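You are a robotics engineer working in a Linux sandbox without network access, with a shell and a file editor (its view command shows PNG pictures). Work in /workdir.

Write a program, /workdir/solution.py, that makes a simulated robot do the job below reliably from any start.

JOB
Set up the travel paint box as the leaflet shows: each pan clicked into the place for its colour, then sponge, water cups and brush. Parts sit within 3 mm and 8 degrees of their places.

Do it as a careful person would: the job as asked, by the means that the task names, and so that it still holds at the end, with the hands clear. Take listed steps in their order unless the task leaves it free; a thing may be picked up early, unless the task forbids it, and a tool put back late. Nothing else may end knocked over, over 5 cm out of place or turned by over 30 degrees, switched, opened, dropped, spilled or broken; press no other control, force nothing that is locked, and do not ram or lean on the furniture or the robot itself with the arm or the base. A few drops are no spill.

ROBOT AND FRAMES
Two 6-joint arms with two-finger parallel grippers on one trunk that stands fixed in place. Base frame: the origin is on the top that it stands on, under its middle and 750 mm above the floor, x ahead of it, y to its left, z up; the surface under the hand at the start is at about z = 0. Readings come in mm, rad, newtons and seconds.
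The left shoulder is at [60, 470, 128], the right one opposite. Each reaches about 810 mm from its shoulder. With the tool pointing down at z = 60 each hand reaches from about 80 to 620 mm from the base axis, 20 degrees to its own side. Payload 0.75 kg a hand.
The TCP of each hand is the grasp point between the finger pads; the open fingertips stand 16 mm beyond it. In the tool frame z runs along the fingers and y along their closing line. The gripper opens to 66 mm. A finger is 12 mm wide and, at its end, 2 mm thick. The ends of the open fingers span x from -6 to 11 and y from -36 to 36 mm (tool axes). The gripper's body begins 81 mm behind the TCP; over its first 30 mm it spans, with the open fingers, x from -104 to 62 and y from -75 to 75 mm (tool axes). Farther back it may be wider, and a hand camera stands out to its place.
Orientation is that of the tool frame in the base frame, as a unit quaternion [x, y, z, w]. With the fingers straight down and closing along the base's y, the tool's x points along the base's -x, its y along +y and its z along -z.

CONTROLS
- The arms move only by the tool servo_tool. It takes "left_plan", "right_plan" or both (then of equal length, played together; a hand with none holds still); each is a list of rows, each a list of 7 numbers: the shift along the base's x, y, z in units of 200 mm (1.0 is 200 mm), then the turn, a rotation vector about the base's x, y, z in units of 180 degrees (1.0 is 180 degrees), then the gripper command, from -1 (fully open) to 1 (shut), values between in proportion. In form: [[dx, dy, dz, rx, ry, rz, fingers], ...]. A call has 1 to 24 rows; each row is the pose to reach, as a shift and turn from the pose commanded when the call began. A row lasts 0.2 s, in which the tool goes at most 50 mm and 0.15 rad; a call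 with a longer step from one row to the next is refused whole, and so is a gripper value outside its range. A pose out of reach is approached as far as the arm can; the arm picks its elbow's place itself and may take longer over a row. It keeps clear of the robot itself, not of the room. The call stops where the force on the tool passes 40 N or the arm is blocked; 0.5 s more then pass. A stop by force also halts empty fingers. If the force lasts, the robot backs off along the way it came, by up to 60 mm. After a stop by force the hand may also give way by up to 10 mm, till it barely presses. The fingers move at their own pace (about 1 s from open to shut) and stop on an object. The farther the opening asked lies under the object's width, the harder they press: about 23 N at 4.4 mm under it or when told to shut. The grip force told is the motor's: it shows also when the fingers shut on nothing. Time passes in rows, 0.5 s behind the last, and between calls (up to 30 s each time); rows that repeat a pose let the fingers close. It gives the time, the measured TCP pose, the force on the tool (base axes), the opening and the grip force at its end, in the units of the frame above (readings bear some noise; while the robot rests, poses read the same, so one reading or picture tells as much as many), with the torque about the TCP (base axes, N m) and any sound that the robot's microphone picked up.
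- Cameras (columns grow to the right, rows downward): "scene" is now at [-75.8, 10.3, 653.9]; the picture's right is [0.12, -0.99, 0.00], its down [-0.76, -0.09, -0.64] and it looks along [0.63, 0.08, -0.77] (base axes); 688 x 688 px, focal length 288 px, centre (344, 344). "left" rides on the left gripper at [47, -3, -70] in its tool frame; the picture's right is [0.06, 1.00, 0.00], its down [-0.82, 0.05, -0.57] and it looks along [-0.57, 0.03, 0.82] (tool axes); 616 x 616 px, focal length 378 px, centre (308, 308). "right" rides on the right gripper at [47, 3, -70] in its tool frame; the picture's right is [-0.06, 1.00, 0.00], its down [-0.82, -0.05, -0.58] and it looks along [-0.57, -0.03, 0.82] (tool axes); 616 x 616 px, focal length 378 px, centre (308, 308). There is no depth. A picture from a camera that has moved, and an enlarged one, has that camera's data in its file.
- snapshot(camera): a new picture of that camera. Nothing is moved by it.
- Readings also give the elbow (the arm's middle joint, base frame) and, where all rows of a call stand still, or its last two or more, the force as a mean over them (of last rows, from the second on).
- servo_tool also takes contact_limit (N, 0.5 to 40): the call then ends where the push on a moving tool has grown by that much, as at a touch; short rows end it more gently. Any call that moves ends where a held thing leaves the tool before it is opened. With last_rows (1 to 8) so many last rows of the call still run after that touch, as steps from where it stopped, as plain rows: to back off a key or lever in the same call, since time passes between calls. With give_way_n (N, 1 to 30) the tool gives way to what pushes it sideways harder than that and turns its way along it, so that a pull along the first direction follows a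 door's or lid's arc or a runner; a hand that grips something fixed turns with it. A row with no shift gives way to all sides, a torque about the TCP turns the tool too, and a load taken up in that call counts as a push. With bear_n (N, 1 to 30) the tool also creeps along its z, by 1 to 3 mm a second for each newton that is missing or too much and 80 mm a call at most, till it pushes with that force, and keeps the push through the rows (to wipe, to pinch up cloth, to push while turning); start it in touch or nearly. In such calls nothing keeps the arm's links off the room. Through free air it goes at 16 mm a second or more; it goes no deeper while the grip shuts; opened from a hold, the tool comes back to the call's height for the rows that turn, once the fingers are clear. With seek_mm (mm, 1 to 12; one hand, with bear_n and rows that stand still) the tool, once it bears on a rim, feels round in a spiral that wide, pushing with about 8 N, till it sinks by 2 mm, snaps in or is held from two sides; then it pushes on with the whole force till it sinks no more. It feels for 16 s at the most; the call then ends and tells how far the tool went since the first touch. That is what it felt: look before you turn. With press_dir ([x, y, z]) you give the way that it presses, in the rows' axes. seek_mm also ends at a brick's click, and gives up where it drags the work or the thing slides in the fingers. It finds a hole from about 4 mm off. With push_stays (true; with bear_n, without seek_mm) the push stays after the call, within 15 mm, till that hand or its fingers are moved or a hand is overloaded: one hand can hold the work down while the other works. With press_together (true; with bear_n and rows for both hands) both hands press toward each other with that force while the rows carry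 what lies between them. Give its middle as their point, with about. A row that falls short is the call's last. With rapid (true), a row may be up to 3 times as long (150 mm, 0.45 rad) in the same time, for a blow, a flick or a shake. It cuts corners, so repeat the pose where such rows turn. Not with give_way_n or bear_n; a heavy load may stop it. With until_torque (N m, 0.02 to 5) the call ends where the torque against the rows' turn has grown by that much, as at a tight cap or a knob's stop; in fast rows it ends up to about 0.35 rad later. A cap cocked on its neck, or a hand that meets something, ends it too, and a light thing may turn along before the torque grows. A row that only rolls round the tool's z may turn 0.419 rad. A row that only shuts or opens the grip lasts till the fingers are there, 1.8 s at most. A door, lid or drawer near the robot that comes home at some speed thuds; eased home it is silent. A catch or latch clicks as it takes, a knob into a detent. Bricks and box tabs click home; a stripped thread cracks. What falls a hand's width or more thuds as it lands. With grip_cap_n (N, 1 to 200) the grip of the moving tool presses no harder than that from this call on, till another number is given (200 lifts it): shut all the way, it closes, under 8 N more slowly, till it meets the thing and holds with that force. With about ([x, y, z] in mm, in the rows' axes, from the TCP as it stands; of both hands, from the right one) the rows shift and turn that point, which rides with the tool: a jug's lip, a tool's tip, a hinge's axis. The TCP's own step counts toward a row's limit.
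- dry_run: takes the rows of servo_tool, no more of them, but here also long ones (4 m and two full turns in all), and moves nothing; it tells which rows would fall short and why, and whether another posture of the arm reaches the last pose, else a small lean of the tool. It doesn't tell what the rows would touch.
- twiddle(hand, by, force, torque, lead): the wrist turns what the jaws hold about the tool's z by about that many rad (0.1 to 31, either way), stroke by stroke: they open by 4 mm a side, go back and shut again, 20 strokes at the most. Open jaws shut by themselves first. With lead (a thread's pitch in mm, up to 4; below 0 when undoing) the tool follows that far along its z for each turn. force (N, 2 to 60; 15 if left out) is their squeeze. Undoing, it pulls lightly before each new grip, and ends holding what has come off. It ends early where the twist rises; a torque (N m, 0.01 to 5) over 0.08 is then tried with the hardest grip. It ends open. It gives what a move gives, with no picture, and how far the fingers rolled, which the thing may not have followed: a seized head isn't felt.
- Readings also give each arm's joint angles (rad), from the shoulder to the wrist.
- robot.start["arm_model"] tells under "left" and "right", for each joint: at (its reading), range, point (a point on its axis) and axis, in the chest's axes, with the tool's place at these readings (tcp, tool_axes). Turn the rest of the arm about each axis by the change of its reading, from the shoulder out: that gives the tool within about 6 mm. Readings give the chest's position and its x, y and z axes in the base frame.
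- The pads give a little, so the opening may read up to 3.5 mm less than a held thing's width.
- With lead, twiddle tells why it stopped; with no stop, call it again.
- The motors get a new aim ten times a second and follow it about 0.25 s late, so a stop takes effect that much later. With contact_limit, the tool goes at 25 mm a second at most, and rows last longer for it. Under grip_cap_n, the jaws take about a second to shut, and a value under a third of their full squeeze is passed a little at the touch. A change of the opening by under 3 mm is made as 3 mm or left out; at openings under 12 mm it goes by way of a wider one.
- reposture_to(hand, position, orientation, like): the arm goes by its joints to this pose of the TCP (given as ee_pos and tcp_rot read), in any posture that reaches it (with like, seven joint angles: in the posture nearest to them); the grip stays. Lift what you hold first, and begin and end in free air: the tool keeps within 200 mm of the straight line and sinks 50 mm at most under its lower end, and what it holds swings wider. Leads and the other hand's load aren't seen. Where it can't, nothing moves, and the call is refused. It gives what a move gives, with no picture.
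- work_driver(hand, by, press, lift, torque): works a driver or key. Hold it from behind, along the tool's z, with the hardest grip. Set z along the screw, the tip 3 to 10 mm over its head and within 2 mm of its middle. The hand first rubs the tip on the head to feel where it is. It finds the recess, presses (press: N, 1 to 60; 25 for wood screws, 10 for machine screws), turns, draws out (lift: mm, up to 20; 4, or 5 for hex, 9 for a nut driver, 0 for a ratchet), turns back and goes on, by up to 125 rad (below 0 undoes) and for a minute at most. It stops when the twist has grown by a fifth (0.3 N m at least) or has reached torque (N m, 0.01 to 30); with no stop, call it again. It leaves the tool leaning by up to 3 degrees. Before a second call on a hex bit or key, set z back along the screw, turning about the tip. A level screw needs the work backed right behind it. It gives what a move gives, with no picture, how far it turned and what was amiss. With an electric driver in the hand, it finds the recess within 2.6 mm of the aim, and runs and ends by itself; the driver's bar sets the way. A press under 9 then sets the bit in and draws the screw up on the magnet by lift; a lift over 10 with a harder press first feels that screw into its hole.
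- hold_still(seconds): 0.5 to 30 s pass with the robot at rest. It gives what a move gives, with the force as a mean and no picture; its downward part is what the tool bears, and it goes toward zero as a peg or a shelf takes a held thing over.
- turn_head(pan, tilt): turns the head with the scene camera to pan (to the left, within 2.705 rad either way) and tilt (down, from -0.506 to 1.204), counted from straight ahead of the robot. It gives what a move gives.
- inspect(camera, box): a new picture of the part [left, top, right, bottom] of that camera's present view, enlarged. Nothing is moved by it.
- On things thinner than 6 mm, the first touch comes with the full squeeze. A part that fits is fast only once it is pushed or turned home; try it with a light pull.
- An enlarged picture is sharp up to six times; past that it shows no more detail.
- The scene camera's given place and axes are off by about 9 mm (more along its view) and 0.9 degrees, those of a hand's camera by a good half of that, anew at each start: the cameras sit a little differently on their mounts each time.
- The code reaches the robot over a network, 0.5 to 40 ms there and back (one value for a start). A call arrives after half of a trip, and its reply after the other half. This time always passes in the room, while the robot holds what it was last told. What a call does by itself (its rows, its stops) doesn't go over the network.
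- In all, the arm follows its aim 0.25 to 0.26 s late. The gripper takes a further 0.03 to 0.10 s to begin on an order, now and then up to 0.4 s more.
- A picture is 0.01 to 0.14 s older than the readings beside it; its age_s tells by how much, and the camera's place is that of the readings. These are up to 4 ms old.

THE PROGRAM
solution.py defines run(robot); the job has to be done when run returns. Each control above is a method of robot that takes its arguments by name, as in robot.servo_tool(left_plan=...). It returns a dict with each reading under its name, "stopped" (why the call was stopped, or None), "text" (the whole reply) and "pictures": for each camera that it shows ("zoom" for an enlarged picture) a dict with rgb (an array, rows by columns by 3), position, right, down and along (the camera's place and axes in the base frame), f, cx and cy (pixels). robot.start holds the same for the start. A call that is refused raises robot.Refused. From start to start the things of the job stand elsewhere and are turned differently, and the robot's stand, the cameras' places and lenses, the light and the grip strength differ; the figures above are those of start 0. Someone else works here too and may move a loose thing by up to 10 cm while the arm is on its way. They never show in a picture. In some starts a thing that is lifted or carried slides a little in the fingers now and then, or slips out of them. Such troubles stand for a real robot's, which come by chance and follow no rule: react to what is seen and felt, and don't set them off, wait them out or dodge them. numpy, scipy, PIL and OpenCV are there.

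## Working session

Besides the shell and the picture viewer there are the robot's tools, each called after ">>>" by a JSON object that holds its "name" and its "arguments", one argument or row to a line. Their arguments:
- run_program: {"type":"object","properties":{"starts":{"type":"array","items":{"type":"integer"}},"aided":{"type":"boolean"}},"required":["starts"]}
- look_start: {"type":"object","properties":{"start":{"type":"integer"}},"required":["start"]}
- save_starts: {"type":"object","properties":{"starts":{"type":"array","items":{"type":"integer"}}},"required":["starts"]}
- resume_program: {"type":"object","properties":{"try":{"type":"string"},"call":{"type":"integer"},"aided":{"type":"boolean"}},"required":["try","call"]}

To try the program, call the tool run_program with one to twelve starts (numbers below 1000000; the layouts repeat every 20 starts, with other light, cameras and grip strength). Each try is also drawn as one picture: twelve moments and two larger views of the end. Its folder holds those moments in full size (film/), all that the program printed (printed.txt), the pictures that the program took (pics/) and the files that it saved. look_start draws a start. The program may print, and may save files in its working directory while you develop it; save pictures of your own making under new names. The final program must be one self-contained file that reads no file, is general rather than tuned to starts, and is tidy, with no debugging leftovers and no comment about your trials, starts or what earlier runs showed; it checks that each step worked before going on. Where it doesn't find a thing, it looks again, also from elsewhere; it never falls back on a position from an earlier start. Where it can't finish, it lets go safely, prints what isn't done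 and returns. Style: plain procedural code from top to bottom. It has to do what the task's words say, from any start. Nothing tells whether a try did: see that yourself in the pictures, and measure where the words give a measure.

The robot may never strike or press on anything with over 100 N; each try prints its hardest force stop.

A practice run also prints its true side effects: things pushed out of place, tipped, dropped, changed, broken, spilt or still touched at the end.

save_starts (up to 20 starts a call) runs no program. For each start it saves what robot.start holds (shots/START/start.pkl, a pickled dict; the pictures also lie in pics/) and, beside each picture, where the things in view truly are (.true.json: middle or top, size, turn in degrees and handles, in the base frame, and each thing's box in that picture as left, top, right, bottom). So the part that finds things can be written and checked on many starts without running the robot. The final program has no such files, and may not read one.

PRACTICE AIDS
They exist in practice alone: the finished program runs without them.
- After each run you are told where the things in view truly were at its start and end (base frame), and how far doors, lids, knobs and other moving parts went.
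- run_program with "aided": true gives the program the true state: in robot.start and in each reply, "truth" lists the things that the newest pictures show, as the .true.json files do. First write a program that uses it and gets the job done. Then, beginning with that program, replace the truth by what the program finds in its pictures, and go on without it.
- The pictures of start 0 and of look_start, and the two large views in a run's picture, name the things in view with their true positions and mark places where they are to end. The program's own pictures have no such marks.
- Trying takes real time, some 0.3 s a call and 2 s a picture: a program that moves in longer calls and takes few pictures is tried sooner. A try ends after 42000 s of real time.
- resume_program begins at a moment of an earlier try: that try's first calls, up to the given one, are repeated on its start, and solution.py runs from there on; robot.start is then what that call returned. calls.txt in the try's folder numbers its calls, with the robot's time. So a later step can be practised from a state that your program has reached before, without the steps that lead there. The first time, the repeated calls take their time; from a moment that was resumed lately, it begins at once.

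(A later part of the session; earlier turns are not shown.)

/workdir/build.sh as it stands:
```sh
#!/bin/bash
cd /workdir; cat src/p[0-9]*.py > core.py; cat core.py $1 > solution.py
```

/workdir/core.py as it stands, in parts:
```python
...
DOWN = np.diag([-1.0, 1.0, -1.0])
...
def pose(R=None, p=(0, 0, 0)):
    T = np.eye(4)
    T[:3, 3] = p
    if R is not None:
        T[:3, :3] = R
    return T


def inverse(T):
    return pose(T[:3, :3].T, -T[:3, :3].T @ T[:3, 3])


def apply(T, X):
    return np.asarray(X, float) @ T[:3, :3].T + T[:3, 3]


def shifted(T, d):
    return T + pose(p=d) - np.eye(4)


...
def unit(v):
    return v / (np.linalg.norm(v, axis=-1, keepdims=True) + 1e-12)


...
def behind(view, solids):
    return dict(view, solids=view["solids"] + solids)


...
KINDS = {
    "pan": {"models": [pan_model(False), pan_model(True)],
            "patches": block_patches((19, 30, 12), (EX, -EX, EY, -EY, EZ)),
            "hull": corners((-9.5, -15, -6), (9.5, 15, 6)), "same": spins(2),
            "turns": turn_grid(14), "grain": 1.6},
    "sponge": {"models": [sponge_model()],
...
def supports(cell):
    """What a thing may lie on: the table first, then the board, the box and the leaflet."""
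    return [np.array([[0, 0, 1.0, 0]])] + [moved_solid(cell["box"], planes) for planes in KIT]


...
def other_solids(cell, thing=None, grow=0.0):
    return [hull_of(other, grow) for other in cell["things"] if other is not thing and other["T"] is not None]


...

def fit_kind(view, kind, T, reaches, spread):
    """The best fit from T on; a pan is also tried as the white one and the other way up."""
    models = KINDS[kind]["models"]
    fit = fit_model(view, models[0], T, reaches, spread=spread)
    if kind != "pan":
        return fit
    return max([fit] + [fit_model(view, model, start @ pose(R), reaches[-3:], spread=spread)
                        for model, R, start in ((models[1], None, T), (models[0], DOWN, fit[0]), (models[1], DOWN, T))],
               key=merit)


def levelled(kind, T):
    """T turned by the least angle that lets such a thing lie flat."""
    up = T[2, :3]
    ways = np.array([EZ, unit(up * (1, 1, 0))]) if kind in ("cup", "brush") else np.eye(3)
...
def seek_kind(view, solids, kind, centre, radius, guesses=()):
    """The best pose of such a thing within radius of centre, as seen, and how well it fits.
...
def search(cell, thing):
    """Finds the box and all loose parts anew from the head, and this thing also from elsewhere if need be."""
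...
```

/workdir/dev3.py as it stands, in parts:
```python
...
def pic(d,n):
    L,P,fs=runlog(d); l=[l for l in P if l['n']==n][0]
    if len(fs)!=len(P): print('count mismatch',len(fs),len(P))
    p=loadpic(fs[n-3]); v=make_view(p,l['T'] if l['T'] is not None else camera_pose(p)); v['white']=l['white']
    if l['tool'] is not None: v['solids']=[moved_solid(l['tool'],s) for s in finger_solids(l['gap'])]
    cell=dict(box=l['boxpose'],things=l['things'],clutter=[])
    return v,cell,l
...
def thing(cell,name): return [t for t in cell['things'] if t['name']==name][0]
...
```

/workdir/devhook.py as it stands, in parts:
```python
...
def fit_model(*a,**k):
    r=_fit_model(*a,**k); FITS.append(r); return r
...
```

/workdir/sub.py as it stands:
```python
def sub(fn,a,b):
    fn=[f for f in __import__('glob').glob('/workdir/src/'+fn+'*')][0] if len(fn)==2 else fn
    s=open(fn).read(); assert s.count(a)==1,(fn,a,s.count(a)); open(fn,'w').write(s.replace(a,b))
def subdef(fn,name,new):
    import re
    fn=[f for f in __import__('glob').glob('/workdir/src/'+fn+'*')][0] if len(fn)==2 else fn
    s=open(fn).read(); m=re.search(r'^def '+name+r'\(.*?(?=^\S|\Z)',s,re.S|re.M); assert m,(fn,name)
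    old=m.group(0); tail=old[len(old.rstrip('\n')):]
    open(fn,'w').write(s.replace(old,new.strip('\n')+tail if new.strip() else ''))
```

View /tmp/v.png

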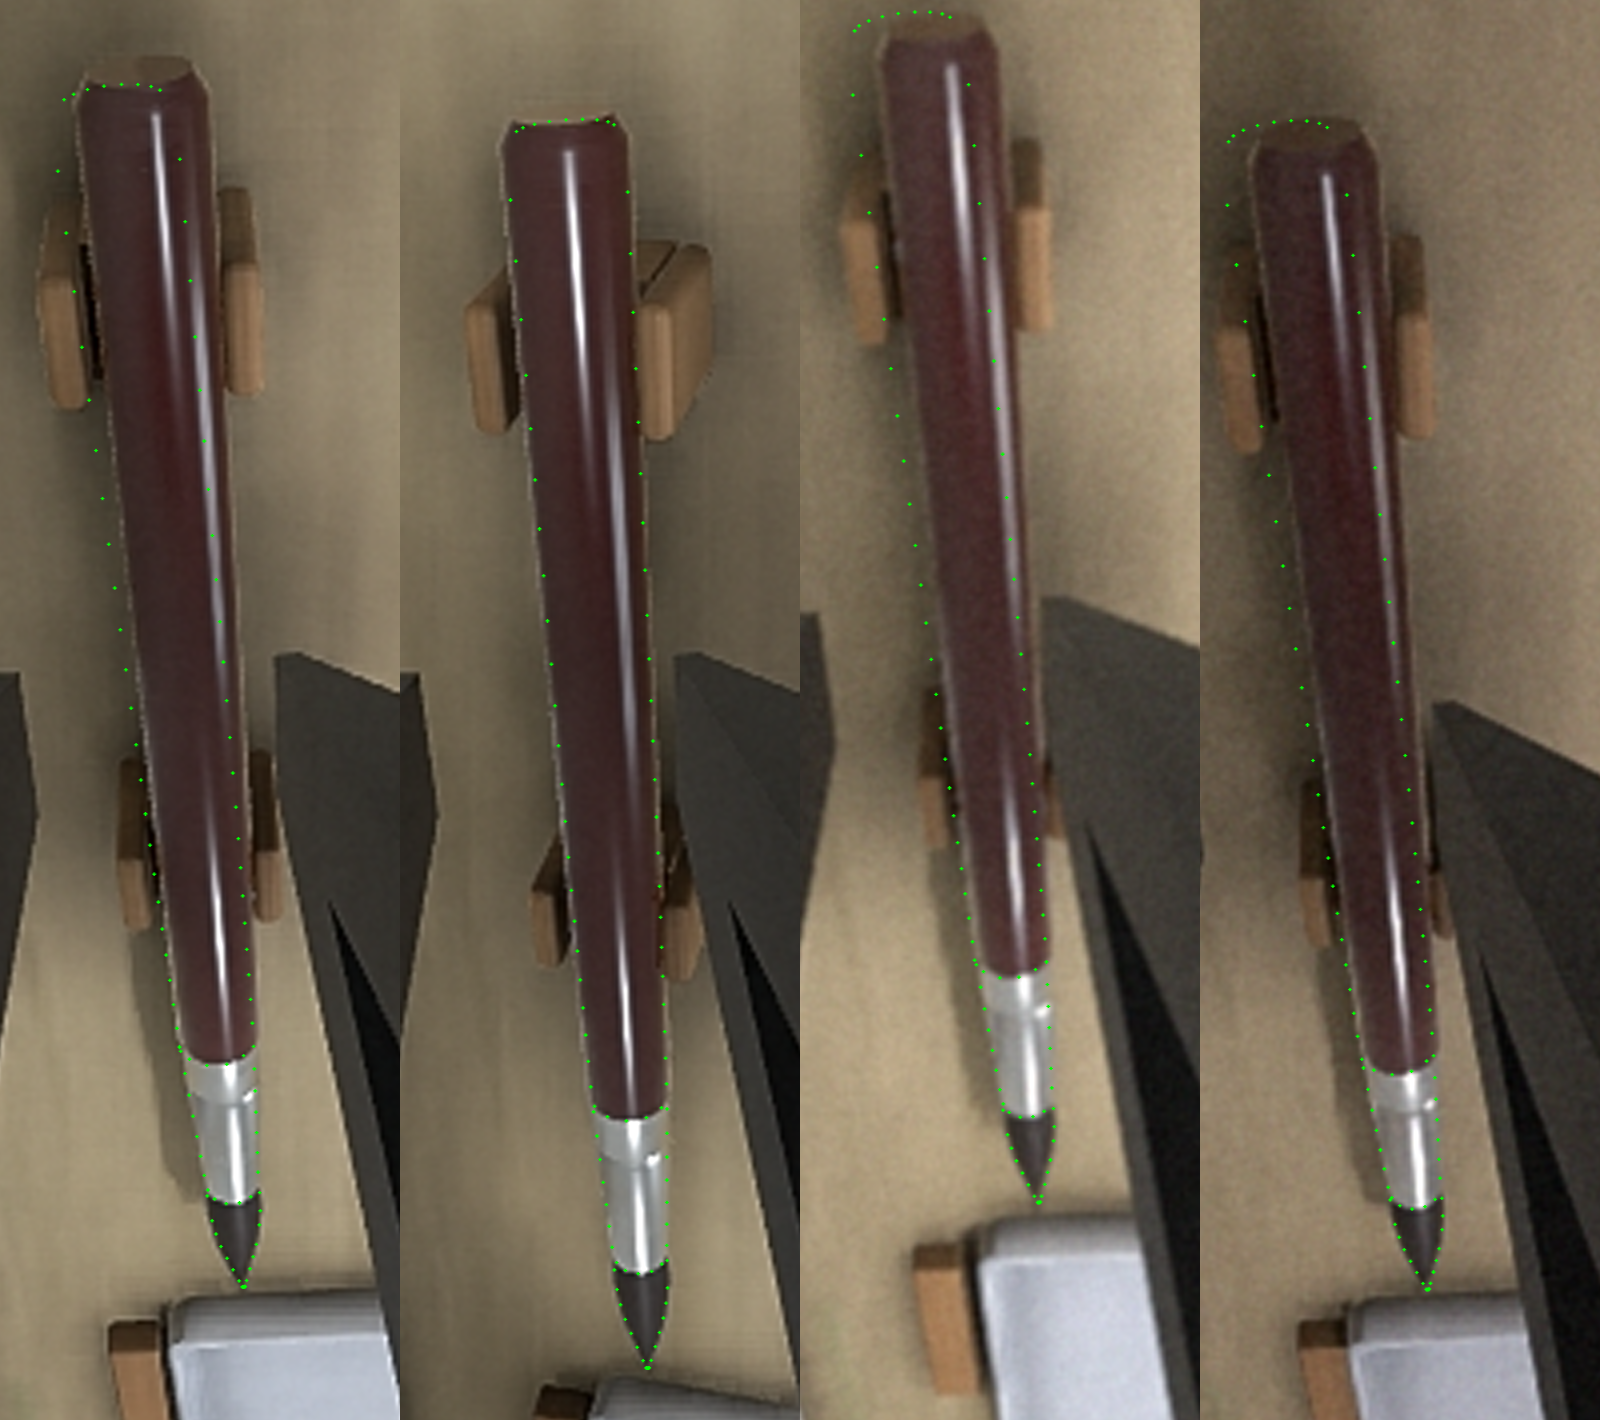

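```bash
cd /workdir && export OMP_NUM_THREADS=1 OPENBLAS_NUM_THREADS=1 && cat > t_br10.py <<'EOF'
from dev3 import *
import re,time
out=[]
for d in sorted(glob.glob('runs/02[26]_*')):
    t=open(d+'/trace.txt').read()
    m=re.search(r'plan brush.*?look pic (\d+) brush',t,re.S)
    if not m: continue
    v,cell,l=pic(d,int(m.group(1))); th=thing(cell,'brush'); T0=th['T']; t0=time.time()
    T,share,L=seek_kind(behind(v,other_solids(cell,th,-1.2)),supports(cell)+other_solids(cell,th),'brush',T0[:3,3],14,[T0])
    print(d[5:],apply(inverse(cell['box']),T[:3,3]).round(1),T[:3,2].round(3),'%.2f %.0f'%(share,L),'%.1fs'%(time.time()-t0))
EOF
python t_br10.py > /tmp/a.txt
cat > edit5.py <<'EOF'
from sub import *
subdef('p7','fit_kind','''
def fit_kind(view, kind, T, reaches, spread):
    """The best fit from T on. A pan is also tried as the white one and the other way up.

    The brush is also tried a little to either side, as the gloss on its handle may pass for its outline."""
    model, *white = KINDS[kind]["models"]
    fit, retries = fit_model(view, model, T, reaches, spread=spread), []
    if kind == "pan":
        retries = [(white[0], T), (model, fit[0] @ pose(DOWN)), (white[0], T @ pose(DOWN))]
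    elif kind == "brush":
        aside = unit(np.cross(T[:3, 2], view["T"][:3, 3] - T[:3, 3]))
        retries = [(model, shifted(fit[0], d * aside)) for d in (1.8, -1.8)]
    return max([fit] + [fit_model(view, *retry, reaches[-3:], spread=spread) for retry in retries], key=merit)
''')
EOF
python edit5.py; ./build.sh devhook.py; python t_br10.py > /tmp/b.txt; paste /tmp/a.txt <(cut -d' ' -f2- /tmp/b.txt)
```

```text
022_start101 [ 173.9 -219.6    8.5] [-0.01  1.    0.  ] 0.62 229 0.4s	[ 173.9 -217.3    6.6] [-0.01  1.    0.01] 0.68 233 0.6s
022_start102 [ 172.6 -213.6    9.7] [-0.01  1.    0.01] 0.68 212 0.3s	[ 172.6 -213.5    9.6] [-0.01  1.    0.01] 0.69 210 0.5s
022_start103 [ 172.9 -214.4   10.5] [-0.    1.    0.01] 0.68 237 0.3s	[ 172.9 -214.4   10.5] [-0.    1.    0.01] 0.68 238 0.6s
022_start108 [ 171.5 -214.    11.3] [-0.01  1.    0.01] 0.75 264 0.4s	[ 171.5 -214.1   11.4] [-0.01  1.    0.01] 0.76 265 0.6s
022_start111 [ 170.  -215.2   10.6] [-0.    1.    0.01] 0.65 238 0.4s	[ 169.9 -215.4   10.8] [-0.    1.    0.01] 0.66 238 0.6s
022_start115 [ 175.4 -212.7   10.7] [0.01 1.   0.01] 0.66 230 0.3s	[ 175.4 -212.9   11. ] [0.01 1.   0.02] 0.66 231 0.5s
022_start116 [ 170.9 -214.9   11.1] [-0.    1.    0.01] 0.78 259 0.4s	[ 170.9 -214.9   11.3] [-0.    1.    0.01] 0.78 259 0.5s
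022_start117 [ 174.8 -212.4    9.6] [-0.02  1.   -0.  ] 0.47 235 0.4s	[ 173.9 -212.2    9.1] [-0.01  1.    0.01] 0.70 236 0.6s
022_start118 [-54.4  11.3  14.3] [0.15 0.89 0.44] 0.50 205 0.4s	[-54.1  11.   15.3] [0.12 0.91 0.4 ] 0.50 219 0.6s
022_start119 [ 172.7 -213.2    8.9] [-0.01  1.    0.01] 0.67 236 0.3s	[ 172.7 -212.9    8.6] [-0.01  1.    0.01] 0.68 238 0.6s
022_start120 [ 174.  -213.3   11.1] [0.   1.   0.01] 0.71 230 0.4s	[ 174.  -213.3   11.1] [0.   1.   0.01] 0.72 230 0.6s
026_start117 [ 173.4 -212.6    9.8] [-0.02  1.    0.  ] 0.47 236 0.3s	[ 172.5 -212.5    9.4] [-0.    1.    0.01] 0.69 237 0.6s
026_start125 [ 174.9 -216.     9.3] [-0.01  1.   -0.  ] 0.42 244 0.3s	[ 173.8 -215.4    8.3] [0.01 1.   0.01] 0.61 217 0.6s
026_start128 [ 174.8 -214.    10.4] [-0.01  1.    0.01] 0.70 258 0.4s	[ 174.8 -214.1   10.6] [-0.01  1.    0.01] 0.71 260 0.6s
026_start131 [ 171.3 -213.5   10.1] [-0.    1.    0.01] 0.70 241 0.4s	[ 171.3 -213.4   10. ] [-0.    1.    0.01] 0.70 241 0.6s
026_start134 [ 172.9 -220.9   10. ] [0.01 1.   0.01] 0.73 258 0.4s	[ 172.9 -221.    10. ] [0.01 1.   0.01] 0.73 258 0.5s
026_start137 [ 172.4 -214.7   10.1] [-0.01  1.    0.01] 0.62 232 0.4s	[ 172.4 -214.8   10.3] [-0.01  1.    0.01] 0.62 232 0.6s
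026_start138 [ 174.6 -210.3   10. ] [0.   1.   0.01] 0.58 234 0.4s	[ 174.5 -210.7   10.4] [0.   1.   0.01] 0.58 234 0.6s
026_start139 [ 175.5 -214.6    9.7] [-0.01  1.    0.01] 0.66 222 0.4s	[ 175.5 -214.6    9.6] [-0.01  1.    0.01] 0.67 224 0.5s
026_start140 [ 172.  -213.5   10.5] [0.   1.   0.01] 0.57 237 0.4s	[ 172.  -213.5   10.5] [0.   1.   0.02] 0.57 238 0.5s
026_start141 [ 174.3 -222.4   10.3] [-0.01  1.   -0.  ] 0.50 212 0.4s	[ 174.2 -219.5    8.2] [-0.01  1.   -0.  ] 0.58 223 0.5s
026_start143 [ 172.3 -214.8   10.5] [-0.02  1.    0.  ] 0.47 233 0.4s	[ 171.3 -214.7   10.2] [-0.    1.    0.01] 0.63 234 0.5s
026_start145 [ 172.1 -215.9    9.5] [-0.01  1.   -0.01] 0.47 241 0.4s	[ 171.1 -215.5    8.8] [0.01 1.   0.  ] 0.72 219 0.5s
```

```bash
cd /workdir && cat src/p9*.py && cat devhook.py && cat build.sh && wc -l src/*.py
```

```text
# ---------------------------------------------------------------- looking round

# For each kind: how far off its place (mm, rad) it may seem from close by and still count as seated.
TOLERANCE = {"pan": (2.7, 0.1), "sponge": (2.7, 0.06), "cup": (2.2, 0.05), "brush": (1.7, 0.05)}


def parking_pose(hand):
    return pose(DOWN, (300, 540 * SIDE[hand], 280))


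def park(cell, hands):
    for hand in hands:
        if not is_near(true_pose(cell, hand), parking_pose(hand), 50, 0.3):
            travel(cell, hand, parking_pose(hand))


def take_turn(cell, hand, gap):
    """Sends the other hand out of the way; this one opens to gap as it moves next."""
    park(cell, [other for other in SIDE if other != hand])
    cell[hand]["grip"] = 1 - gap / 33


def scene_view(cell, area):
    """One sharp picture from the head that shows the points area, put together from enlarged ones."""
    head = cell["head"]
    u, side = project(head, area), int(0.42 * head["f"])
    size = np.array(head["rgb"].shape[1::-1])
    counts = np.minimum(np.ceil(np.ptp(u, axis=0) / side), size // side).astype(int)
    left, top = np.clip((u.min(0) + u.max(0) - counts * side) / 2, 0, size - counts * side).astype(int)
    tiles = [[take_picture(cell, "scene", (x, y, x + side, y + side)) for x in left + side * np.arange(counts[0])]
             for y in top + side * np.arange(counts[1])]
    rgb = np.vstack([np.hstack([tile["rgb"] for tile in row]) for row in tiles])
    return dict(make_view(dict(tiles[0][0], rgb=rgb), head["T"]), white=head.get("white"))


def seek_box(cell):
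    """Looks over the table for the box. Gives the view and the box's pose in it, or None."""
    for pan, tilt in ((0, 1.0), (0.3, 0.9), (-0.3, 0.9)):
        send(cell, "turn_head", pan=pan, tilt=tilt)
        whole = take_picture(cell, "scene")
        cell["head"] = make_view(whole, camera_pose(whole))
        view = scene_view(cell, corners((60, -600, 0), (620, 600, 0)))
        for yaw in (0, 0.25, -0.25):
            for place in ((x, y, RIB_LEVEL) for x in (300, 450) for y in (0, 170, -170)):
                box = find_box(view, pose(turn(yaw * EZ), place), 110, 0.1)
                if box is not None:
                    return view, box
    return None


def set_box(cell, T):
    cell.update(box=pose(turn(turn_vector(T[:3, :3])[2] * EZ), (*T[:2, 3], RIB_LEVEL)), box_missed=0)
    for thing in cell["things"]:
        if thing["done"]:
            thing["T"] = place_of(cell, thing)


def filled_box(cell, view):
    """The edges of the box and of the parts in it, as far as those parts let the view show them."""
    model, solids, eye = BOX_MODEL, [KIT[2] + (0, 0, 0, 0.8)], apply(inverse(cell["box"]), view["T"][:3, 3])
    inside = [thing for thing in cell["things"] if thing["done"]]
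    for thing in inside:
        solids.append(moved_solid(thing["place"], KINDS[thing["kind"]]["solid"]))
        model = model[clearance(solids[-1], model[:, :3]) > 3]
    model = np.vstack([model] + [moved_model(thing["place"], thing["model"]) for thing in inside])
    for planes in solids:
        model = model[~hides(planes + (0, 0, 0, 1.2), eye, model[:, :3])]
    return model


def see_box(cell, view):
    """The box's pose in a view, or None. As the box may slide, this renews its place."""
    model = filled_box(cell, view)
    view = behind(view, [hull_of(thing, 1.5) for thing in lying_about(cell)])
    for reaches in ((4, 3, 2, 1, 1), (10, 8, 6, 4, 2, 1, 1)):
        box, share, length = fit_model(view, model, cell["box"], reaches, spread=(4, 4, 1.5, 0.008, 0.008, 0.015))
        if share > 0.48 and length > 300:
            set_box(cell, box)
            return box
    cell["box_missed"] += 1
    return None


def see_placed(cell, view, box, thing):
    """The thing's pose where the view, in which the box has the pose box, shows it at about its place; else None.

    A part may stand a little high; the brush may lie far off lengthwise, while its rests set its height."""
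    kind, place = thing["kind"], box @ thing["place"]
    view = behind(view, other_solids(cell, thing, -1.2) + [moved_solid(box, KIT[2])])
    rise, shifts = (0.15, range(-12, 13, 4)) if kind == "brush" else (1.5, (0, 0.8, 1.6))
    spread = (3, 3, rise) + (1.5 / np.abs(KINDS[kind]["hull"]).max(),) * 3
    fits = [fit_model(view, thing["model"], shifted(place, d * place[:3, 2]), (3, 2, 1, 0.6), spread=spread)
            for d in shifts]
    T, share, _ = max(fits, key=lambda fit: merit(fit) - np.linalg.norm(difference(fit[0], place)))
    return aligned(kind, T, place) if share > 0.45 and has_colour(view, thing, T) else None


def is_seated(cell, view, box, thing):
    T = see_placed(cell, view, box, thing)
    return T is not None and is_near(T, box @ thing["place"], 2.7, 0.1)


def survey(cell, view):
    """Finds the parts in a view from above. Gives the spots at which there is much to see."""
    view = behind(view, supports(cell)[1:3] + ROBOT)
    spots, busy = open_spots(cell, view)
    identify(cell, view, spots)
    return spots[busy > 0.12]


def note_clutter(cell, spots):
    """Keeps what else stands beside the board, so that the hands stay clear of it."""
    spots = spots[~on_board(cell, spots, -35) & (least_clearance(other_solids(cell) + ROBOT, spots[:, None]) > 22)]
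    groups = [spots[np.linalg.norm(spots - spot, axis=1) < 70] * (1, 1, 0) for spot in spots]
    cell["clutter"] = [solid(np.vstack(group[:, None] + prism(6, 0, 30, 6))) for group in groups]


def search_with_hands(cell, wanted):
    """Looks down from one place after another until the wanted things are found."""
    for y in (0, 170, 340, -170, -340):
        for x in (0, -150, 130):
            if all(thing["T"] is not None for thing in wanted):
                return
            target = apply(cell["box"], (x, y, 0))
            options = [(hand, viewing_pose(cell, hand, target, 260, R @ DOWN)) for hand in SIDE for R in spins(8)]
            hand, tool = min(options, key=lambda option: strain(cell, option[0], option[1][None])[0]
                             + max(30 - room_for(fixed_solids(cell), option[1][None], 66)[0], 0))
            take_turn(cell, hand, 66)
            if travel(cell, hand, tool):
                survey(cell, hand_view(cell, hand))


def search(cell, thing):
    """Finds the box and all loose parts anew from the head, and this thing also from elsewhere if need be."""
    park(cell, SIDE)
    for other in loose_things(cell):
        other.update(T=None, seated=False)
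    view = scene_view(cell, apply(cell["box"], corners((-240, -470, -18), (330, 470, 0))))
    if see_box(cell, view) is None:
        box = find_box(view, cell["box"], 110, 0.15, filled_box(cell, view))
        if box is not None:
            set_box(cell, box)
    note_clutter(cell, survey(cell, view))
    if thing["T"] is None and len(thing["missed_at"]) < 3 and is_seated(cell, view, cell["box"], thing):
        thing["T"] = place_of(cell, thing)
    search_with_hands(cell, [thing])


def look_at(cell, hand, thing):
    """Renews the thing's pose from close by. It becomes None where the thing isn't seen there."""
    kind, view, centre = thing["kind"], hand_view(cell, hand), thing["T"][:3, 3]
    box = see_box(cell, view) if over_box(cell, centre) else None
    T = None if box is None else see_placed(cell, view, box, thing)
    thing["seated"] = T is not None and is_near(T, box @ thing["place"], *TOLERANCE[kind])
    if thing["seated"] or T is not None and kind == "brush":
        thing["T"] = box @ thing["place"] if thing["seated"] else T
        return True
    partly = behind(view, other_solids(cell, thing, -1.2))
    T, share, _ = seek_kind(partly, supports(cell) + other_solids(cell, thing), kind, centre, 14, [thing["T"]])
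    if share < 0.5 or not has_colour(partly, thing, T):
        thing.update(T=None, missed_at=thing["missed_at"] + [centre])
        return False
    thing.update(T=squared(kind, T), missed_at=[])
    notice_others(cell, view, thing, centre)
    return True


def see_held(cell, view, thing, move):
    """The pose in the tool's frame of the held thing, which may have slid from the one meant; or None."""
    model, grain, meant, gap = thing["model"], KINDS[thing["kind"]]["grain"], move["meant"], gap_of(cell, move["hand"])
    if thing["kind"] == "sponge":
        squash = np.abs(meant[1, :3]) * (1 - (gap + 0.5) / move["width"])
        model = np.c_[model[:, :3] * (1 - squash), model[:, 3:]]
    view = dict(view, T=mount(cell, move["hand"]), solids=finger_solids(gap))
    turns = np.array([turn(a * EY) @ meant[:3, :3] for a in np.arange(-0.6, 0.61, 0.04)])
    fits = [fit_model(view, model, T, grain * np.array([2, 1.2, 0.7, 0.4, 0.3]), meant, (3, 0.4, 3, 0.02, 0.3, 0.02))
            for T in propose(view, model, turns, meant[:3, 3], 14, grain, 4) + [meant]]
    T, share, _ = max(fits, key=merit)
    return aligned(thing["kind"], T, meant) if share > 0.45 else None


# ---------------------------------------------------------------- handling the parts

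# For each kind: the grip's force, and how high it stands when caught on the rim of its place.
SQUEEZE = {"pan": 18, "sponge": 8, "cup": 9, "brush": 12}
CAUGHT = {"pan": 3.0, "sponge": 5.9, "cup": 4.2, "brush": 3.0}


def is_home(thing):
    return thing["seated"] and thing["pressed"]


def holds(cell, move):
    return max(move["width"] - 7, 4) < gap_of(cell, move["hand"]) < move["width"] + 3.5


def let_go(cell, hand, opening):
    """Opens the fingers and draws back. Fingers that are hemmed in, or pinch a rib, are first worked free."""
    ease_off(cell, hand)
    start = true_pose(cell, hand)
    for rise in (5, 9, 13, 17):
        set_gap(cell, hand, opening)
        if gap_of(cell, hand) > opening - 3:
            break
        set_gap(cell, hand, gap_of(cell, hand) - 3.5)
        move_to(cell, hand, [above(start, rise)], 3)
    for gap in (opening, opening + 5, opening - 3):
        if cell["reply"][hand + "_finger_force"] > 1.5:
            set_gap(cell, hand, gap)
    move_to(cell, hand, [above(start, LOOK_HEIGHT)], 8)


def grip(cell, thing, move):
    """Shuts the fingers on the thing. Where that sits fast, the hand gives way until both touch it."""
    hand, before = move["hand"], true_pose(cell, move["hand"])
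    move["held"] = shifted(move["held"], apply(inverse(before), move["tool"][:3, 3]) * (1, 0, 1))
    set_gap(cell, hand, 0, grip_cap_n=SQUEEZE[thing["kind"]])
    excess = gap_of(cell, hand) - move["width"]
    if 1 < excess < 8:
        now = true_pose(cell, hand)
        move_to(cell, hand, [shifted(now, np.sign((now - before)[:3, 3] @ now[:3, 1]) * excess / 2 * now[:3, 1])], 2)
    return holds(cell, move)


def pick_up(cell, thing, ways, move):
    """Goes to the thing, looks at it and lifts it. Gives the move so begun, or None."""
    for _ in range(3):
        hand, tool = move["hand"], move["tool"]
        take_turn(cell, hand, move["opening"])
        if not (travel(cell, hand, above(tool, LOOK_HEIGHT)) and look_at(cell, hand, thing)) or is_home(thing):
            break
        move = choose_move(cell, thing, ways, near=tool)
        if move is None:
            break
        if move["hand"] == hand and is_near(move["tool"], tool, 15, 0.4):
            tool = move["tool"]
            set_gap(cell, hand, move["opening"])
            if (move_to(cell, hand, [above(tool, 20), tool], 7) and is_near(true_pose(cell, hand), tool, 4, 0.1)
                    and grip(cell, thing, move) and move_to(cell, hand, [above(tool, 25)], 8) and holds(cell, move)):
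                return move
            let_go(cell, hand, move["opening"])
            break
    thing["failed"].append(tool)
    return None


def take_aim(cell, thing, move):
    """Looks how the thing sits in the fingers and where its goal is.

    Gives the tool pose that joins them, or None where the box isn't seen or there is no room."""
    hand = move["hand"]
    view = hand_view(cell, hand)
    held = see_held(cell, view, thing, move)
    if held is not None and (thing["kind"] != "brush" or not is_near(held, move["held"], 4.2, 0.05)):
        move["held"] = held
    thing["T"] = true_pose(cell, hand) @ move["held"]
    if move["final"]:
        box = see_box(cell, view)
        if box is None:
            return None
        move["goal"] = box @ move["place"]
    else:
        notice_others(cell, behind(view, [hull_of(thing)]), thing, move["goal"][:3, 3])
    tool, body = move["goal"] @ inverse(move["held"]), apply(move["goal"], KINDS[thing["kind"]]["skin"])
    is_free = all(clearance(hull_of(other), body).min() > 0 for other in lying_about(cell, thing))
    has_room = room_for(obstacles(cell, thing), tool[None], move["opening"])[0] > -2
    return tool if is_free and has_room and angles_for(cell, hand, tool) is not None else None


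def stopping_height(cell, thing, move):
    """How far over its goal the held thing is to stop: a little under it, unless the fingertips would meet a rib."""
    tool = (cell["box"] @ move["place"] if move["final"] else move["goal"]) @ inverse(move["held"])
    heights = np.arange(-1.5, 3.1, 0.5)
    room = room_for(obstacles(cell, thing), np.array([above(tool, h) for h in heights]), gap_of(cell, move["hand"]))
    return heights[np.argmax(room >= min(1.0, room[-1]))]


def lower(cell, thing, move):
    """Carries the held thing over its goal and lowers it. Returns whether it has come down there.

    In the box it takes aim once more from just above, and again whenever the thing catches on a rib."""
    hand, caught = move["hand"], CAUGHT[thing["kind"]]
    if not travel(cell, hand, above(move["goal"] @ inverse(move["held"]), 30), thing, move["held"]):
        return False
    for tries_left in range(4 if move["final"] else 0, -1, -1):
        tool = take_aim(cell, thing, move) if holds(cell, move) else None
        if tool is None:
            return False
        if tries_left < 4:
            height = stopping_height(cell, thing, move)
            move_to(cell, hand, [above(tool, caught + 4), above(tool, height)], 3)
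            miss = difference(true_pose(cell, hand) @ move["held"], move["goal"])[:3]
            is_centred = thing["kind"] != "brush" or abs(miss @ move["goal"][:3, 2]) < 1.1
            if miss[2] > max(caught, height + 1) + 2:
                break
            if miss[2] < max(min(0.7 * caught, 3.1), height + 1.6) and is_centred or not tries_left:
                return True
        move_to(cell, hand, [above(tool, caught + 7)], 6)
    move_to(cell, hand, [above(tool, 40)], 8)
    return False


def other_spot(cell, thing, move, tried):
    """The best free spot, away from those tried, on which to lay down the thing as it is held; or None."""
    spots = [T for T in free_spots(cell, thing) if not any(is_near(T, other, 40) for other in tried)]
    goals = np.reshape([T @ pose(R) for T in spots for R in KINDS[thing["kind"]]["same"]], (-1, 4, 4))
    costs = tool_costs(cell, goals @ inverse(move["held"]), move["opening"], obstacles(cell, thing), 0.5)
< truncated lines 311-318 >
...g=move["width"] + 6)
    while not lower(cell, thing, move):
        if not holds(cell, move):
            thing["T"] = None
            return
        tried.append(move["goal"])
        spot = other_spot(cell, thing, move, tried) if len(tried) < 3 else None
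        if spot is None:
            travel(cell, hand, above(move["tool"], 30), thing, move["held"])
            move_to(cell, hand, [above(move["tool"], 7), move["tool"]], 3)
            break
        move.update(goal=spot, final=False)
    thing["T"] = true_pose(cell, hand) @ move["held"]
    let_go(cell, hand, move["opening"])
    look_at(cell, hand, thing)


def move_once(cell, thing, aside=False):
    """Takes the thing one step on the way to its place. Returns False where there is no way."""
    ways = plan_ways(cell, thing, aside)
    move = choose_move(cell, thing, ways)
    if move is None:
        return False
    move = pick_up(cell, thing, ways, move)
    if move is not None:
        clicks = cell["clicks"]
        thing.update(failed=[], seated=False)
        put_down(cell, thing, move)
        thing["pressed"] = thing["kind"] not in PRESSED_IN or cell["clicks"] > clicks
    return True


def make_room(cell, thing):
    """Moves aside the loose part that is nearest to the thing or to its place."""
    points = np.array([thing["T"][:3, 3], place_of(cell, thing)[:3, 3]])
    gaps = [(clearance(hull_of(other), points).min(), other) for other in lying_about(cell, thing)]
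    return any(move_once(cell, other, aside=True) for gap, other in sorted(gaps, key=lambda pair: pair[0]) if gap < 60)


def look_from_above(cell, thing, gap):
    """Takes a hand over the thing's place to look at it.

    If it is seated, gives the hand and the tool pose that puts the fingertips on its top; else None."""
    centre = place_of(cell, thing)[:3, 3]
    half_height = (KINDS[thing["kind"]]["hull"] @ thing["place"][2, :3]).max()
    top = pose(cell["box"][:3, :3] @ ACROSS, centre + half_height * EZ)
    tools = np.array([top @ pose(R @ DOWN) @ pose(p=-TIP) for R in spins(2)])
    costs = tool_costs(cell, shifted(tools, 10 * EZ), gap, fixed_solids(cell), 0.5)
    costs += [[0 if is_near(true_pose(cell, hand), tool, 80, 1.5) else 1.5 for tool in tools] for hand in SIDE]
    i, j = np.unravel_index(np.argmin(costs), costs.shape)
    hand = list(SIDE)[i]
    take_turn(cell, hand, gap)
    if travel(cell, hand, above(tools[j], 20)) and look_at(cell, hand, thing) and thing["seated"]:
        return hand, shifted(tools[j], thing["T"][:3, 3] - centre)
    return None


def click_in(cell, thing):
    """Presses on the seated pan with both fingertips, harder each time. Returns whether it was heard to snap in."""
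    clicks, found = cell["clicks"], look_from_above(cell, thing, 13)
    if found is None:
        return False
    hand, tool = found
    if move_to(cell, hand, [above(tool, 8), tool], 4):
        touch = read_angles(cell, hand)
        for force in (14, 22, 28):
            if cell["clicks"] > clicks or not push_down(cell, hand, touch, force):
                break
    move_to(cell, hand, [above(tool, 25)], 8)
    return cell["clicks"] > clicks


def pat_down(cell, thing):
    """Presses lightly on both ends of the seated sponge, as either may hang on a rim. Returns whether it did."""
    found = look_from_above(cell, thing, 6)
    if found is None:
        return False
    hand, tool = found
    ends = [shifted(tool, way * thing["T"][:3, 1]) for way in (30, -30)]
    patted = all(move_to(cell, hand, [above(end, 12), above(end, -3)], 5) and move_to(cell, hand, [above(end, 12)], 8)
                 for end in ends)
    move_to(cell, hand, [above(tool, 20)], 8)
    look_at(cell, hand, thing)
    return patted


def settle(cell, thing):
    """Makes sure of a part that lies at its place: it is looked at, and pressed home if that is still to do."""
    if thing["pressed"]:
        look_from_above(cell, thing, 45)
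    elif thing["kind"] == "sponge":
        thing["pressed"] = pat_down(cell, thing)
    else:
        thing["pressed"] = click_in(cell, thing) or thing["seated"] and click_in(cell, thing)


# ---------------------------------------------------------------- the job

TIME_LIMIT = 6000


def must_stop(cell):
    """Whether time is up, or both the hands and the head have looked for the box in vain."""
    return cell["reply"]["time"] > TIME_LIMIT or cell["box_missed"] > 4


def install(cell, thing):
    """Works on one part until it sits in its place, pressed home. Where no grasp has room, tighter ones are tried."""
    thing.update(seated=False, missed_at=[], slack=0.0)
    for _ in range(10):
        if must_stop(cell):
            break
        if thing["T"] is None or cell["box_missed"]:
            search(cell, thing)
        if thing["T"] is None:
            break
        if not is_home(thing) and is_near(thing["T"], place_of(cell, thing), 8):
            settle(cell, thing)
        if is_home(thing):
            break
        if thing["T"] is not None and not move_once(cell, thing) and not make_room(cell, thing):
            cell["clutter"], thing["slack"] = [], min(thing["slack"] + 1.5, 4.5)
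    thing["done"] = is_home(thing)


def check_box(cell):
    """Presses in any pan that was heard to pop out. A part that the head doesn't see in place is looked at closely."""
    pans = [thing for thing in cell["things"] if thing["kind"] == "pan" and thing["done"]]
    for thing in pans[::-1]:
        if cell["clicks"] < len(pans):
            click_in(cell, thing)
            thing["done"] = thing["seated"]
    park(cell, SIDE)
    view = scene_view(cell, apply(cell["box"], corners((-70, -125, -5), (70, 125, 25))))
    box = see_box(cell, view)
    for thing in cell["things"]:
        if thing["done"] and (box is None or not is_seated(cell, view, box, thing)):
            thing["done"] = look_from_above(cell, thing, 45) is not None


def get_ready(cell):
    """Finds the box, calibrates the arms and the head on it, and finds the parts."""
    for hand in SIDE:
        move_to(cell, hand, [parking_pose(hand)], 40)
        reset_aim(cell, hand)
    found = seek_box(cell)
    if found is None:
        return False
    view, box = found
    set_box(cell, box)
    cell["box_guess"] = cell["box"]
    for hand in SIDE:
        take_turn(cell, hand, 66)
        if not (calibrate(cell, hand) or calibrate(cell, hand)):
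            return False
    view["T"] = cell["head"]["T"] = cell["box"] @ inverse(box) @ view["T"]
    view["white"] = cell["head"]["white"] = white_of(cell, [view])
    note_clutter(cell, survey(cell, view))
    cell["bare"] = view
    search_with_hands(cell, cell["things"])
    return True


def run(robot):
    things = list_things()
    cell = {"robot": robot, "reply": robot.start, "things": things, "clicks": 0, "sightings": [], "clutter": []}
    for hand in SIDE:
        tool = read_pose(cell, hand)
        cell[hand] = {"aim": tool, "grip": -1.0, "ways": np.zeros(6), "trim": np.zeros((2, 6)), "errors": np.zeros(18),
                      "mount": inverse(tool) @ camera_pose(robot.start["pictures"][hand]), "white": None}
    if get_ready(cell):
        steps = [[thing for thing in things if thing["kind"] == kind] for kind in KINDS]
        for step in steps + [things]:
            for _ in range(2):
                to_do = [thing for thing in step if not thing["done"]]
                for thing in to_do:
                    install(cell, thing)
                if to_do:
                    check_box(cell)
    park(cell, SIDE if "box" in cell else ())
    missing = [thing["name"] for thing in loose_things(cell)]
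    print("Not done: " + ", ".join(missing) if missing else "The paint box is set up.")


# ================================================================ DEV ONLY
import pickle, time, traceback
LOG=[]; _f=open('trace.txt','w'); _t0=time.time(); NPIC=[2]
np.set_printoptions(linewidth=200,suppress=True,precision=1)
def D(A,B): return difference(A,B)*[1,1,1,57.3,57.3,57.3]
def tr(*a): print(*a,file=_f,flush=True)
_send=send
def send(cell, control, **arguments):
    reply=_send(cell,control,**arguments)
    if reply is None: tr('      !! REFUSED',control); return reply
    if control in ('snapshot','inspect','dry_run'):
        if reply.get('heard'): tr('      !! heard in',control,reply.get('heard'))
        return reply
    if reply['time']>2300: raise RuntimeError('dev abort')
    d={k:v for k,v in reply.items() if k!='pictures'}; d.update(control=control,args=arguments,aim={h:cell[h]['aim'].copy() for h in SIDE}); LOG.append(d)
    if 'out of reach' in reply['text']: tr('      !! call',len(LOG),[x for x in reply['text'].split('\n') if 'out of reach' in x])
    if reply.get('stopped') or reply.get('heard'): tr('      !! call',len(LOG),'t=%.0f'%reply['time'],'stopped',reply.get('stopped'),'heard',reply.get('heard'))
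    return reply
_take_picture=take_picture
def take_picture(cell,camera,box=None):
    p=_take_picture(cell,camera,box); NPIC[0]+=1
    LOG.append(dict(control='picture',camera=camera,box=box,age=p.get('age_s'),n=NPIC[0],
        T=cell.get('head',{}).get('T') if camera=='scene' else true_pose(cell,camera)@mount(cell,camera),tool=None if camera=='scene' else true_pose(cell,camera),
        gap=None if camera=='scene' else cell['reply'][camera+'_finger_gap'],boxpose=cell.get('box'),things=[dict(t) for t in cell['things']],mount=None if camera=='scene' else mount(cell,camera),white=cell.get('head' if camera=='scene' else camera,{}).get('white')))
    return p
def wrap(name,after):
    f=globals()[name]
    def g(*a,**k):
        before={id(x):dict(x) for x in a if isinstance(x,dict)}; t=time.process_time(); before['n']=len(FITS)
        r=f(*a,**k); after(r,before,time.process_time()-t,*a,**k); return r
    globals()[name]=g
tl=lambda T:np.degrees(np.arccos(np.clip(-T[2,2],-1,1)))
LAST={}
def _fm(r,b,t,*a,**k): LAST['fit']=r
def _keep(key):
    def f(r,b,t,*a,**k): LAST[key]=r
    return f
_fit_model=fit_model
FITS=[]
def fit_model(*a,**k):
    r=_fit_model(*a,**k); FITS.append(r); return r
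wrap('seek_kind',_keep('seek')); wrap('has_colour',lambda r,b,t,v,th,T:LAST.update(col=colour_misfit(colour_of(v,th['kind'],T),th['name']))); LAST['col']=-1; wrap('is_allowed',lambda r,b,t,cell,h,T:r or tr('        not allowed',T[:3,3],T[:3,0]*10))
wrap('calibrate',lambda r,b,t,cell,h:tr('calibrate',h,r,len(cell['sightings']),cell[h]['errors']*np.r_[[57]*6,[1000]*6,1,1,1,57,57,57],'box',D(cell['box'],pose()),'white',cell[h]['white'],'cpu %.0f'%t))
wrap('identify',lambda r,b,t,cell,v,s:tr('identify pic',NPIC[0],'missing',[x['name'] for x in cell['things'] if x['T'] is None],'cpu %.0f'%t))
wrap('note_clutter',lambda r,b,t,cell,v:tr('  clutter',len(cell['clutter']),[(x['name'],x['T'][:3,3].round().tolist(),round(180-tl(x['T']))) for x in cell['things'] if x['T'] is not None and not x['done']]))
def _look(r,b,t,cell,h,th):
    T0=b[id(th)]['T']
    tr('    look pic',NPIC[0],th['name'],'SEATED' if th['seated'] else ('NOT THERE' if not r else 'moved %s at %s tilt %.0f'%(D(th['T'],T0),th['T'][:3,3],180-tl(th['T'])))+' share %.2f len %.0f col %.2f'%(*LAST['seek'][1:],LAST['col']))
wrap('look_at',_look)
def _seated(r,b,t,cell,v,box,th):
    P=box@th['place']; T,share,L=max(FITS[b['n']:],key=lambda f:merit(f)-np.linalg.norm(difference(f[0],P)))
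    tr('      seated?',th['name'],r is not None and is_near(r,P,*TOLERANCE[th["kind"]]),D(aligned(th['kind'],T,P),P),'share %.2f len %.0f col %.2f'%(share,L,colour_misfit(colour_of(v,th['kind'],T),th['name'])))
wrap('see_placed',_seated)
wrap('see_box',lambda r,b,t,cell,v:tr('      box',None if r is None else D(r,b[id(cell)]['box']),'share %.2f len %.0f'%FITS[-1][1:]))
wrap('see_held',lambda r,b,t,cell,v,th,m:(LOG[-1].update(held=r,move=dict(m)),tr('    held pic',NPIC[0],None if r is None else D(r,m['meant']),'share %.2f len %.0f'%max(FITS[b['n']:],key=merit)[1:],'gap',gap_of(cell,m['hand']))))
wrap('plan_ways',lambda r,b,t,cell,th,aside:tr(' plan',th['name'],'aside' if aside else '','cpu %.0f'%t,'call',len(LOG),'t=%.0f'%cell['reply']['time']))
wrap('pick_up',lambda m,b,t,cell,th,ways,mv:tr('  PICK',th['name'],'FAILED' if m is None else '%s w%d o%d tilt %.0f>%.0f %s gap %.1f'%(m['hand'],m['width'],m['opening'],tl(m['tool']),tl(m['goal']@inverse(m['held'])),'final' if m['final'] else m['goal'][:3,3],gap_of(cell,m['hand']))))
wrap('move_to',lambda r,b,t,cell,h,P,pace:tr('        move',r,D(true_pose(cell,h),P[-1]),'F',np.array(cell['reply'][h+'_wrist_force']),'z %.0f'%P[-1][2,3]))
wrap('travel',lambda r,b,t,cell,h,G,*a:tr('        travel',h,r,D(true_pose(cell,h),G)))
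wrap('set_gap',lambda r,b,t,cell,h,g,**k:tr('        gap',g,'->',gap_of(cell,h),cell['reply'][h+'_finger_force']))
wrap('push_down',lambda r,b,t,cell,h,q,F:tr('        push',F,r,'F',np.array(cell['reply'][h+'_wrist_force']),D(read_pose(cell,h),forward(h,q)[0])))
wrap('click_in',lambda r,b,t,cell,th:tr('  CLICK',th['name'],r))
wrap('other_spot',lambda r,b,t,*a:tr('  SPOT_FOR',None if r is None else r[:3,3]))
_notice=notice_others
def notice_others(cell,view,thing,centre):
    old=[t['T'] for t in cell['things']]; t0=time.process_time(); keep=dict(LAST); _notice(cell,view,thing,centre); LAST.update(keep)
    for t,T in zip(cell['things'],old):
        if t['T'] is not T: tr('      NOTICED pic',NPIC[0],t['name'],t['T'][:3,3],'was',None if T is None else T[:3,3])
wrap('lower',lambda r,b,t,cell,th,m:r or tr('  LOWER refused',th['name']))
wrap('check_box',lambda r,b,t,cell:tr('== CHECK clicks',cell['clicks'],'loose',len(loose_things(cell))))
wrap('install',lambda r,b,t,cell,th:tr('== INSTALL',th['name'],th['done'],'cpu %.0f real %.0f'%(t,time.time()-_t0)))
wrap('get_ready',lambda r,b,t,cell:(LAST.update(cell=cell),tr('ready',r,'cpu %.0f real %.0f'%(t,time.time()-_t0))))
_run=run
def run(robot):
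    try: _run(robot)
    except Exception: tr(traceback.format_exc()); print(traceback.format_exc()[-600:])
    pickle.dump(LOG,open('log.pkl','wb'))
    if 'cell' in LAST: pickle.dump({k:v for k,v in LAST['cell'].items() if k not in('robot','reply','bare')},open('cell.pkl','wb'))
    print('calls',len(LOG),'real %.0f cpu %.0f'%(time.time()-_t0,time.process_time()))
wrap('stopping_height',lambda r,b,t,*a:tr('      stop at',r))
_let_go=let_go
def let_go(cell,hand,opening):
    n=len(LOG); a=cell['reply']; _let_go(cell,hand,opening); R=[a]+[l for l in LOG[n:] if l['control']=='servo_tool']
    tr('      LETGO',' | '.join('dz %.1f F %.1f gap %.1f ff %.1f'%(r[hand+'_ee_pos'][2]-a[hand+'_ee_pos'][2],r[hand+'_wrist_force'][2],r[hand+'_finger_gap'],r[hand+'_finger_force']) for r in R[:-1]))
wrap('pat_down',lambda r,b,t,cell,th:tr('  PAT',th['name'],r))
#!/bin/bash
cd /workdir; cat src/p[0-9]*.py > core.py; cat core.py $1 > solution.py
  143 src/p1_geom.py
  159 src/p2_models.py
  196 src/p3_vision.py
  162 src/p4_motion.py
  117 src/p5_calibrate.py
  149 src/p6_world.py
  190 src/p7_seeing.py
  197 src/p8_planning.py
  498 src/p9_task.py
 1811 total
```

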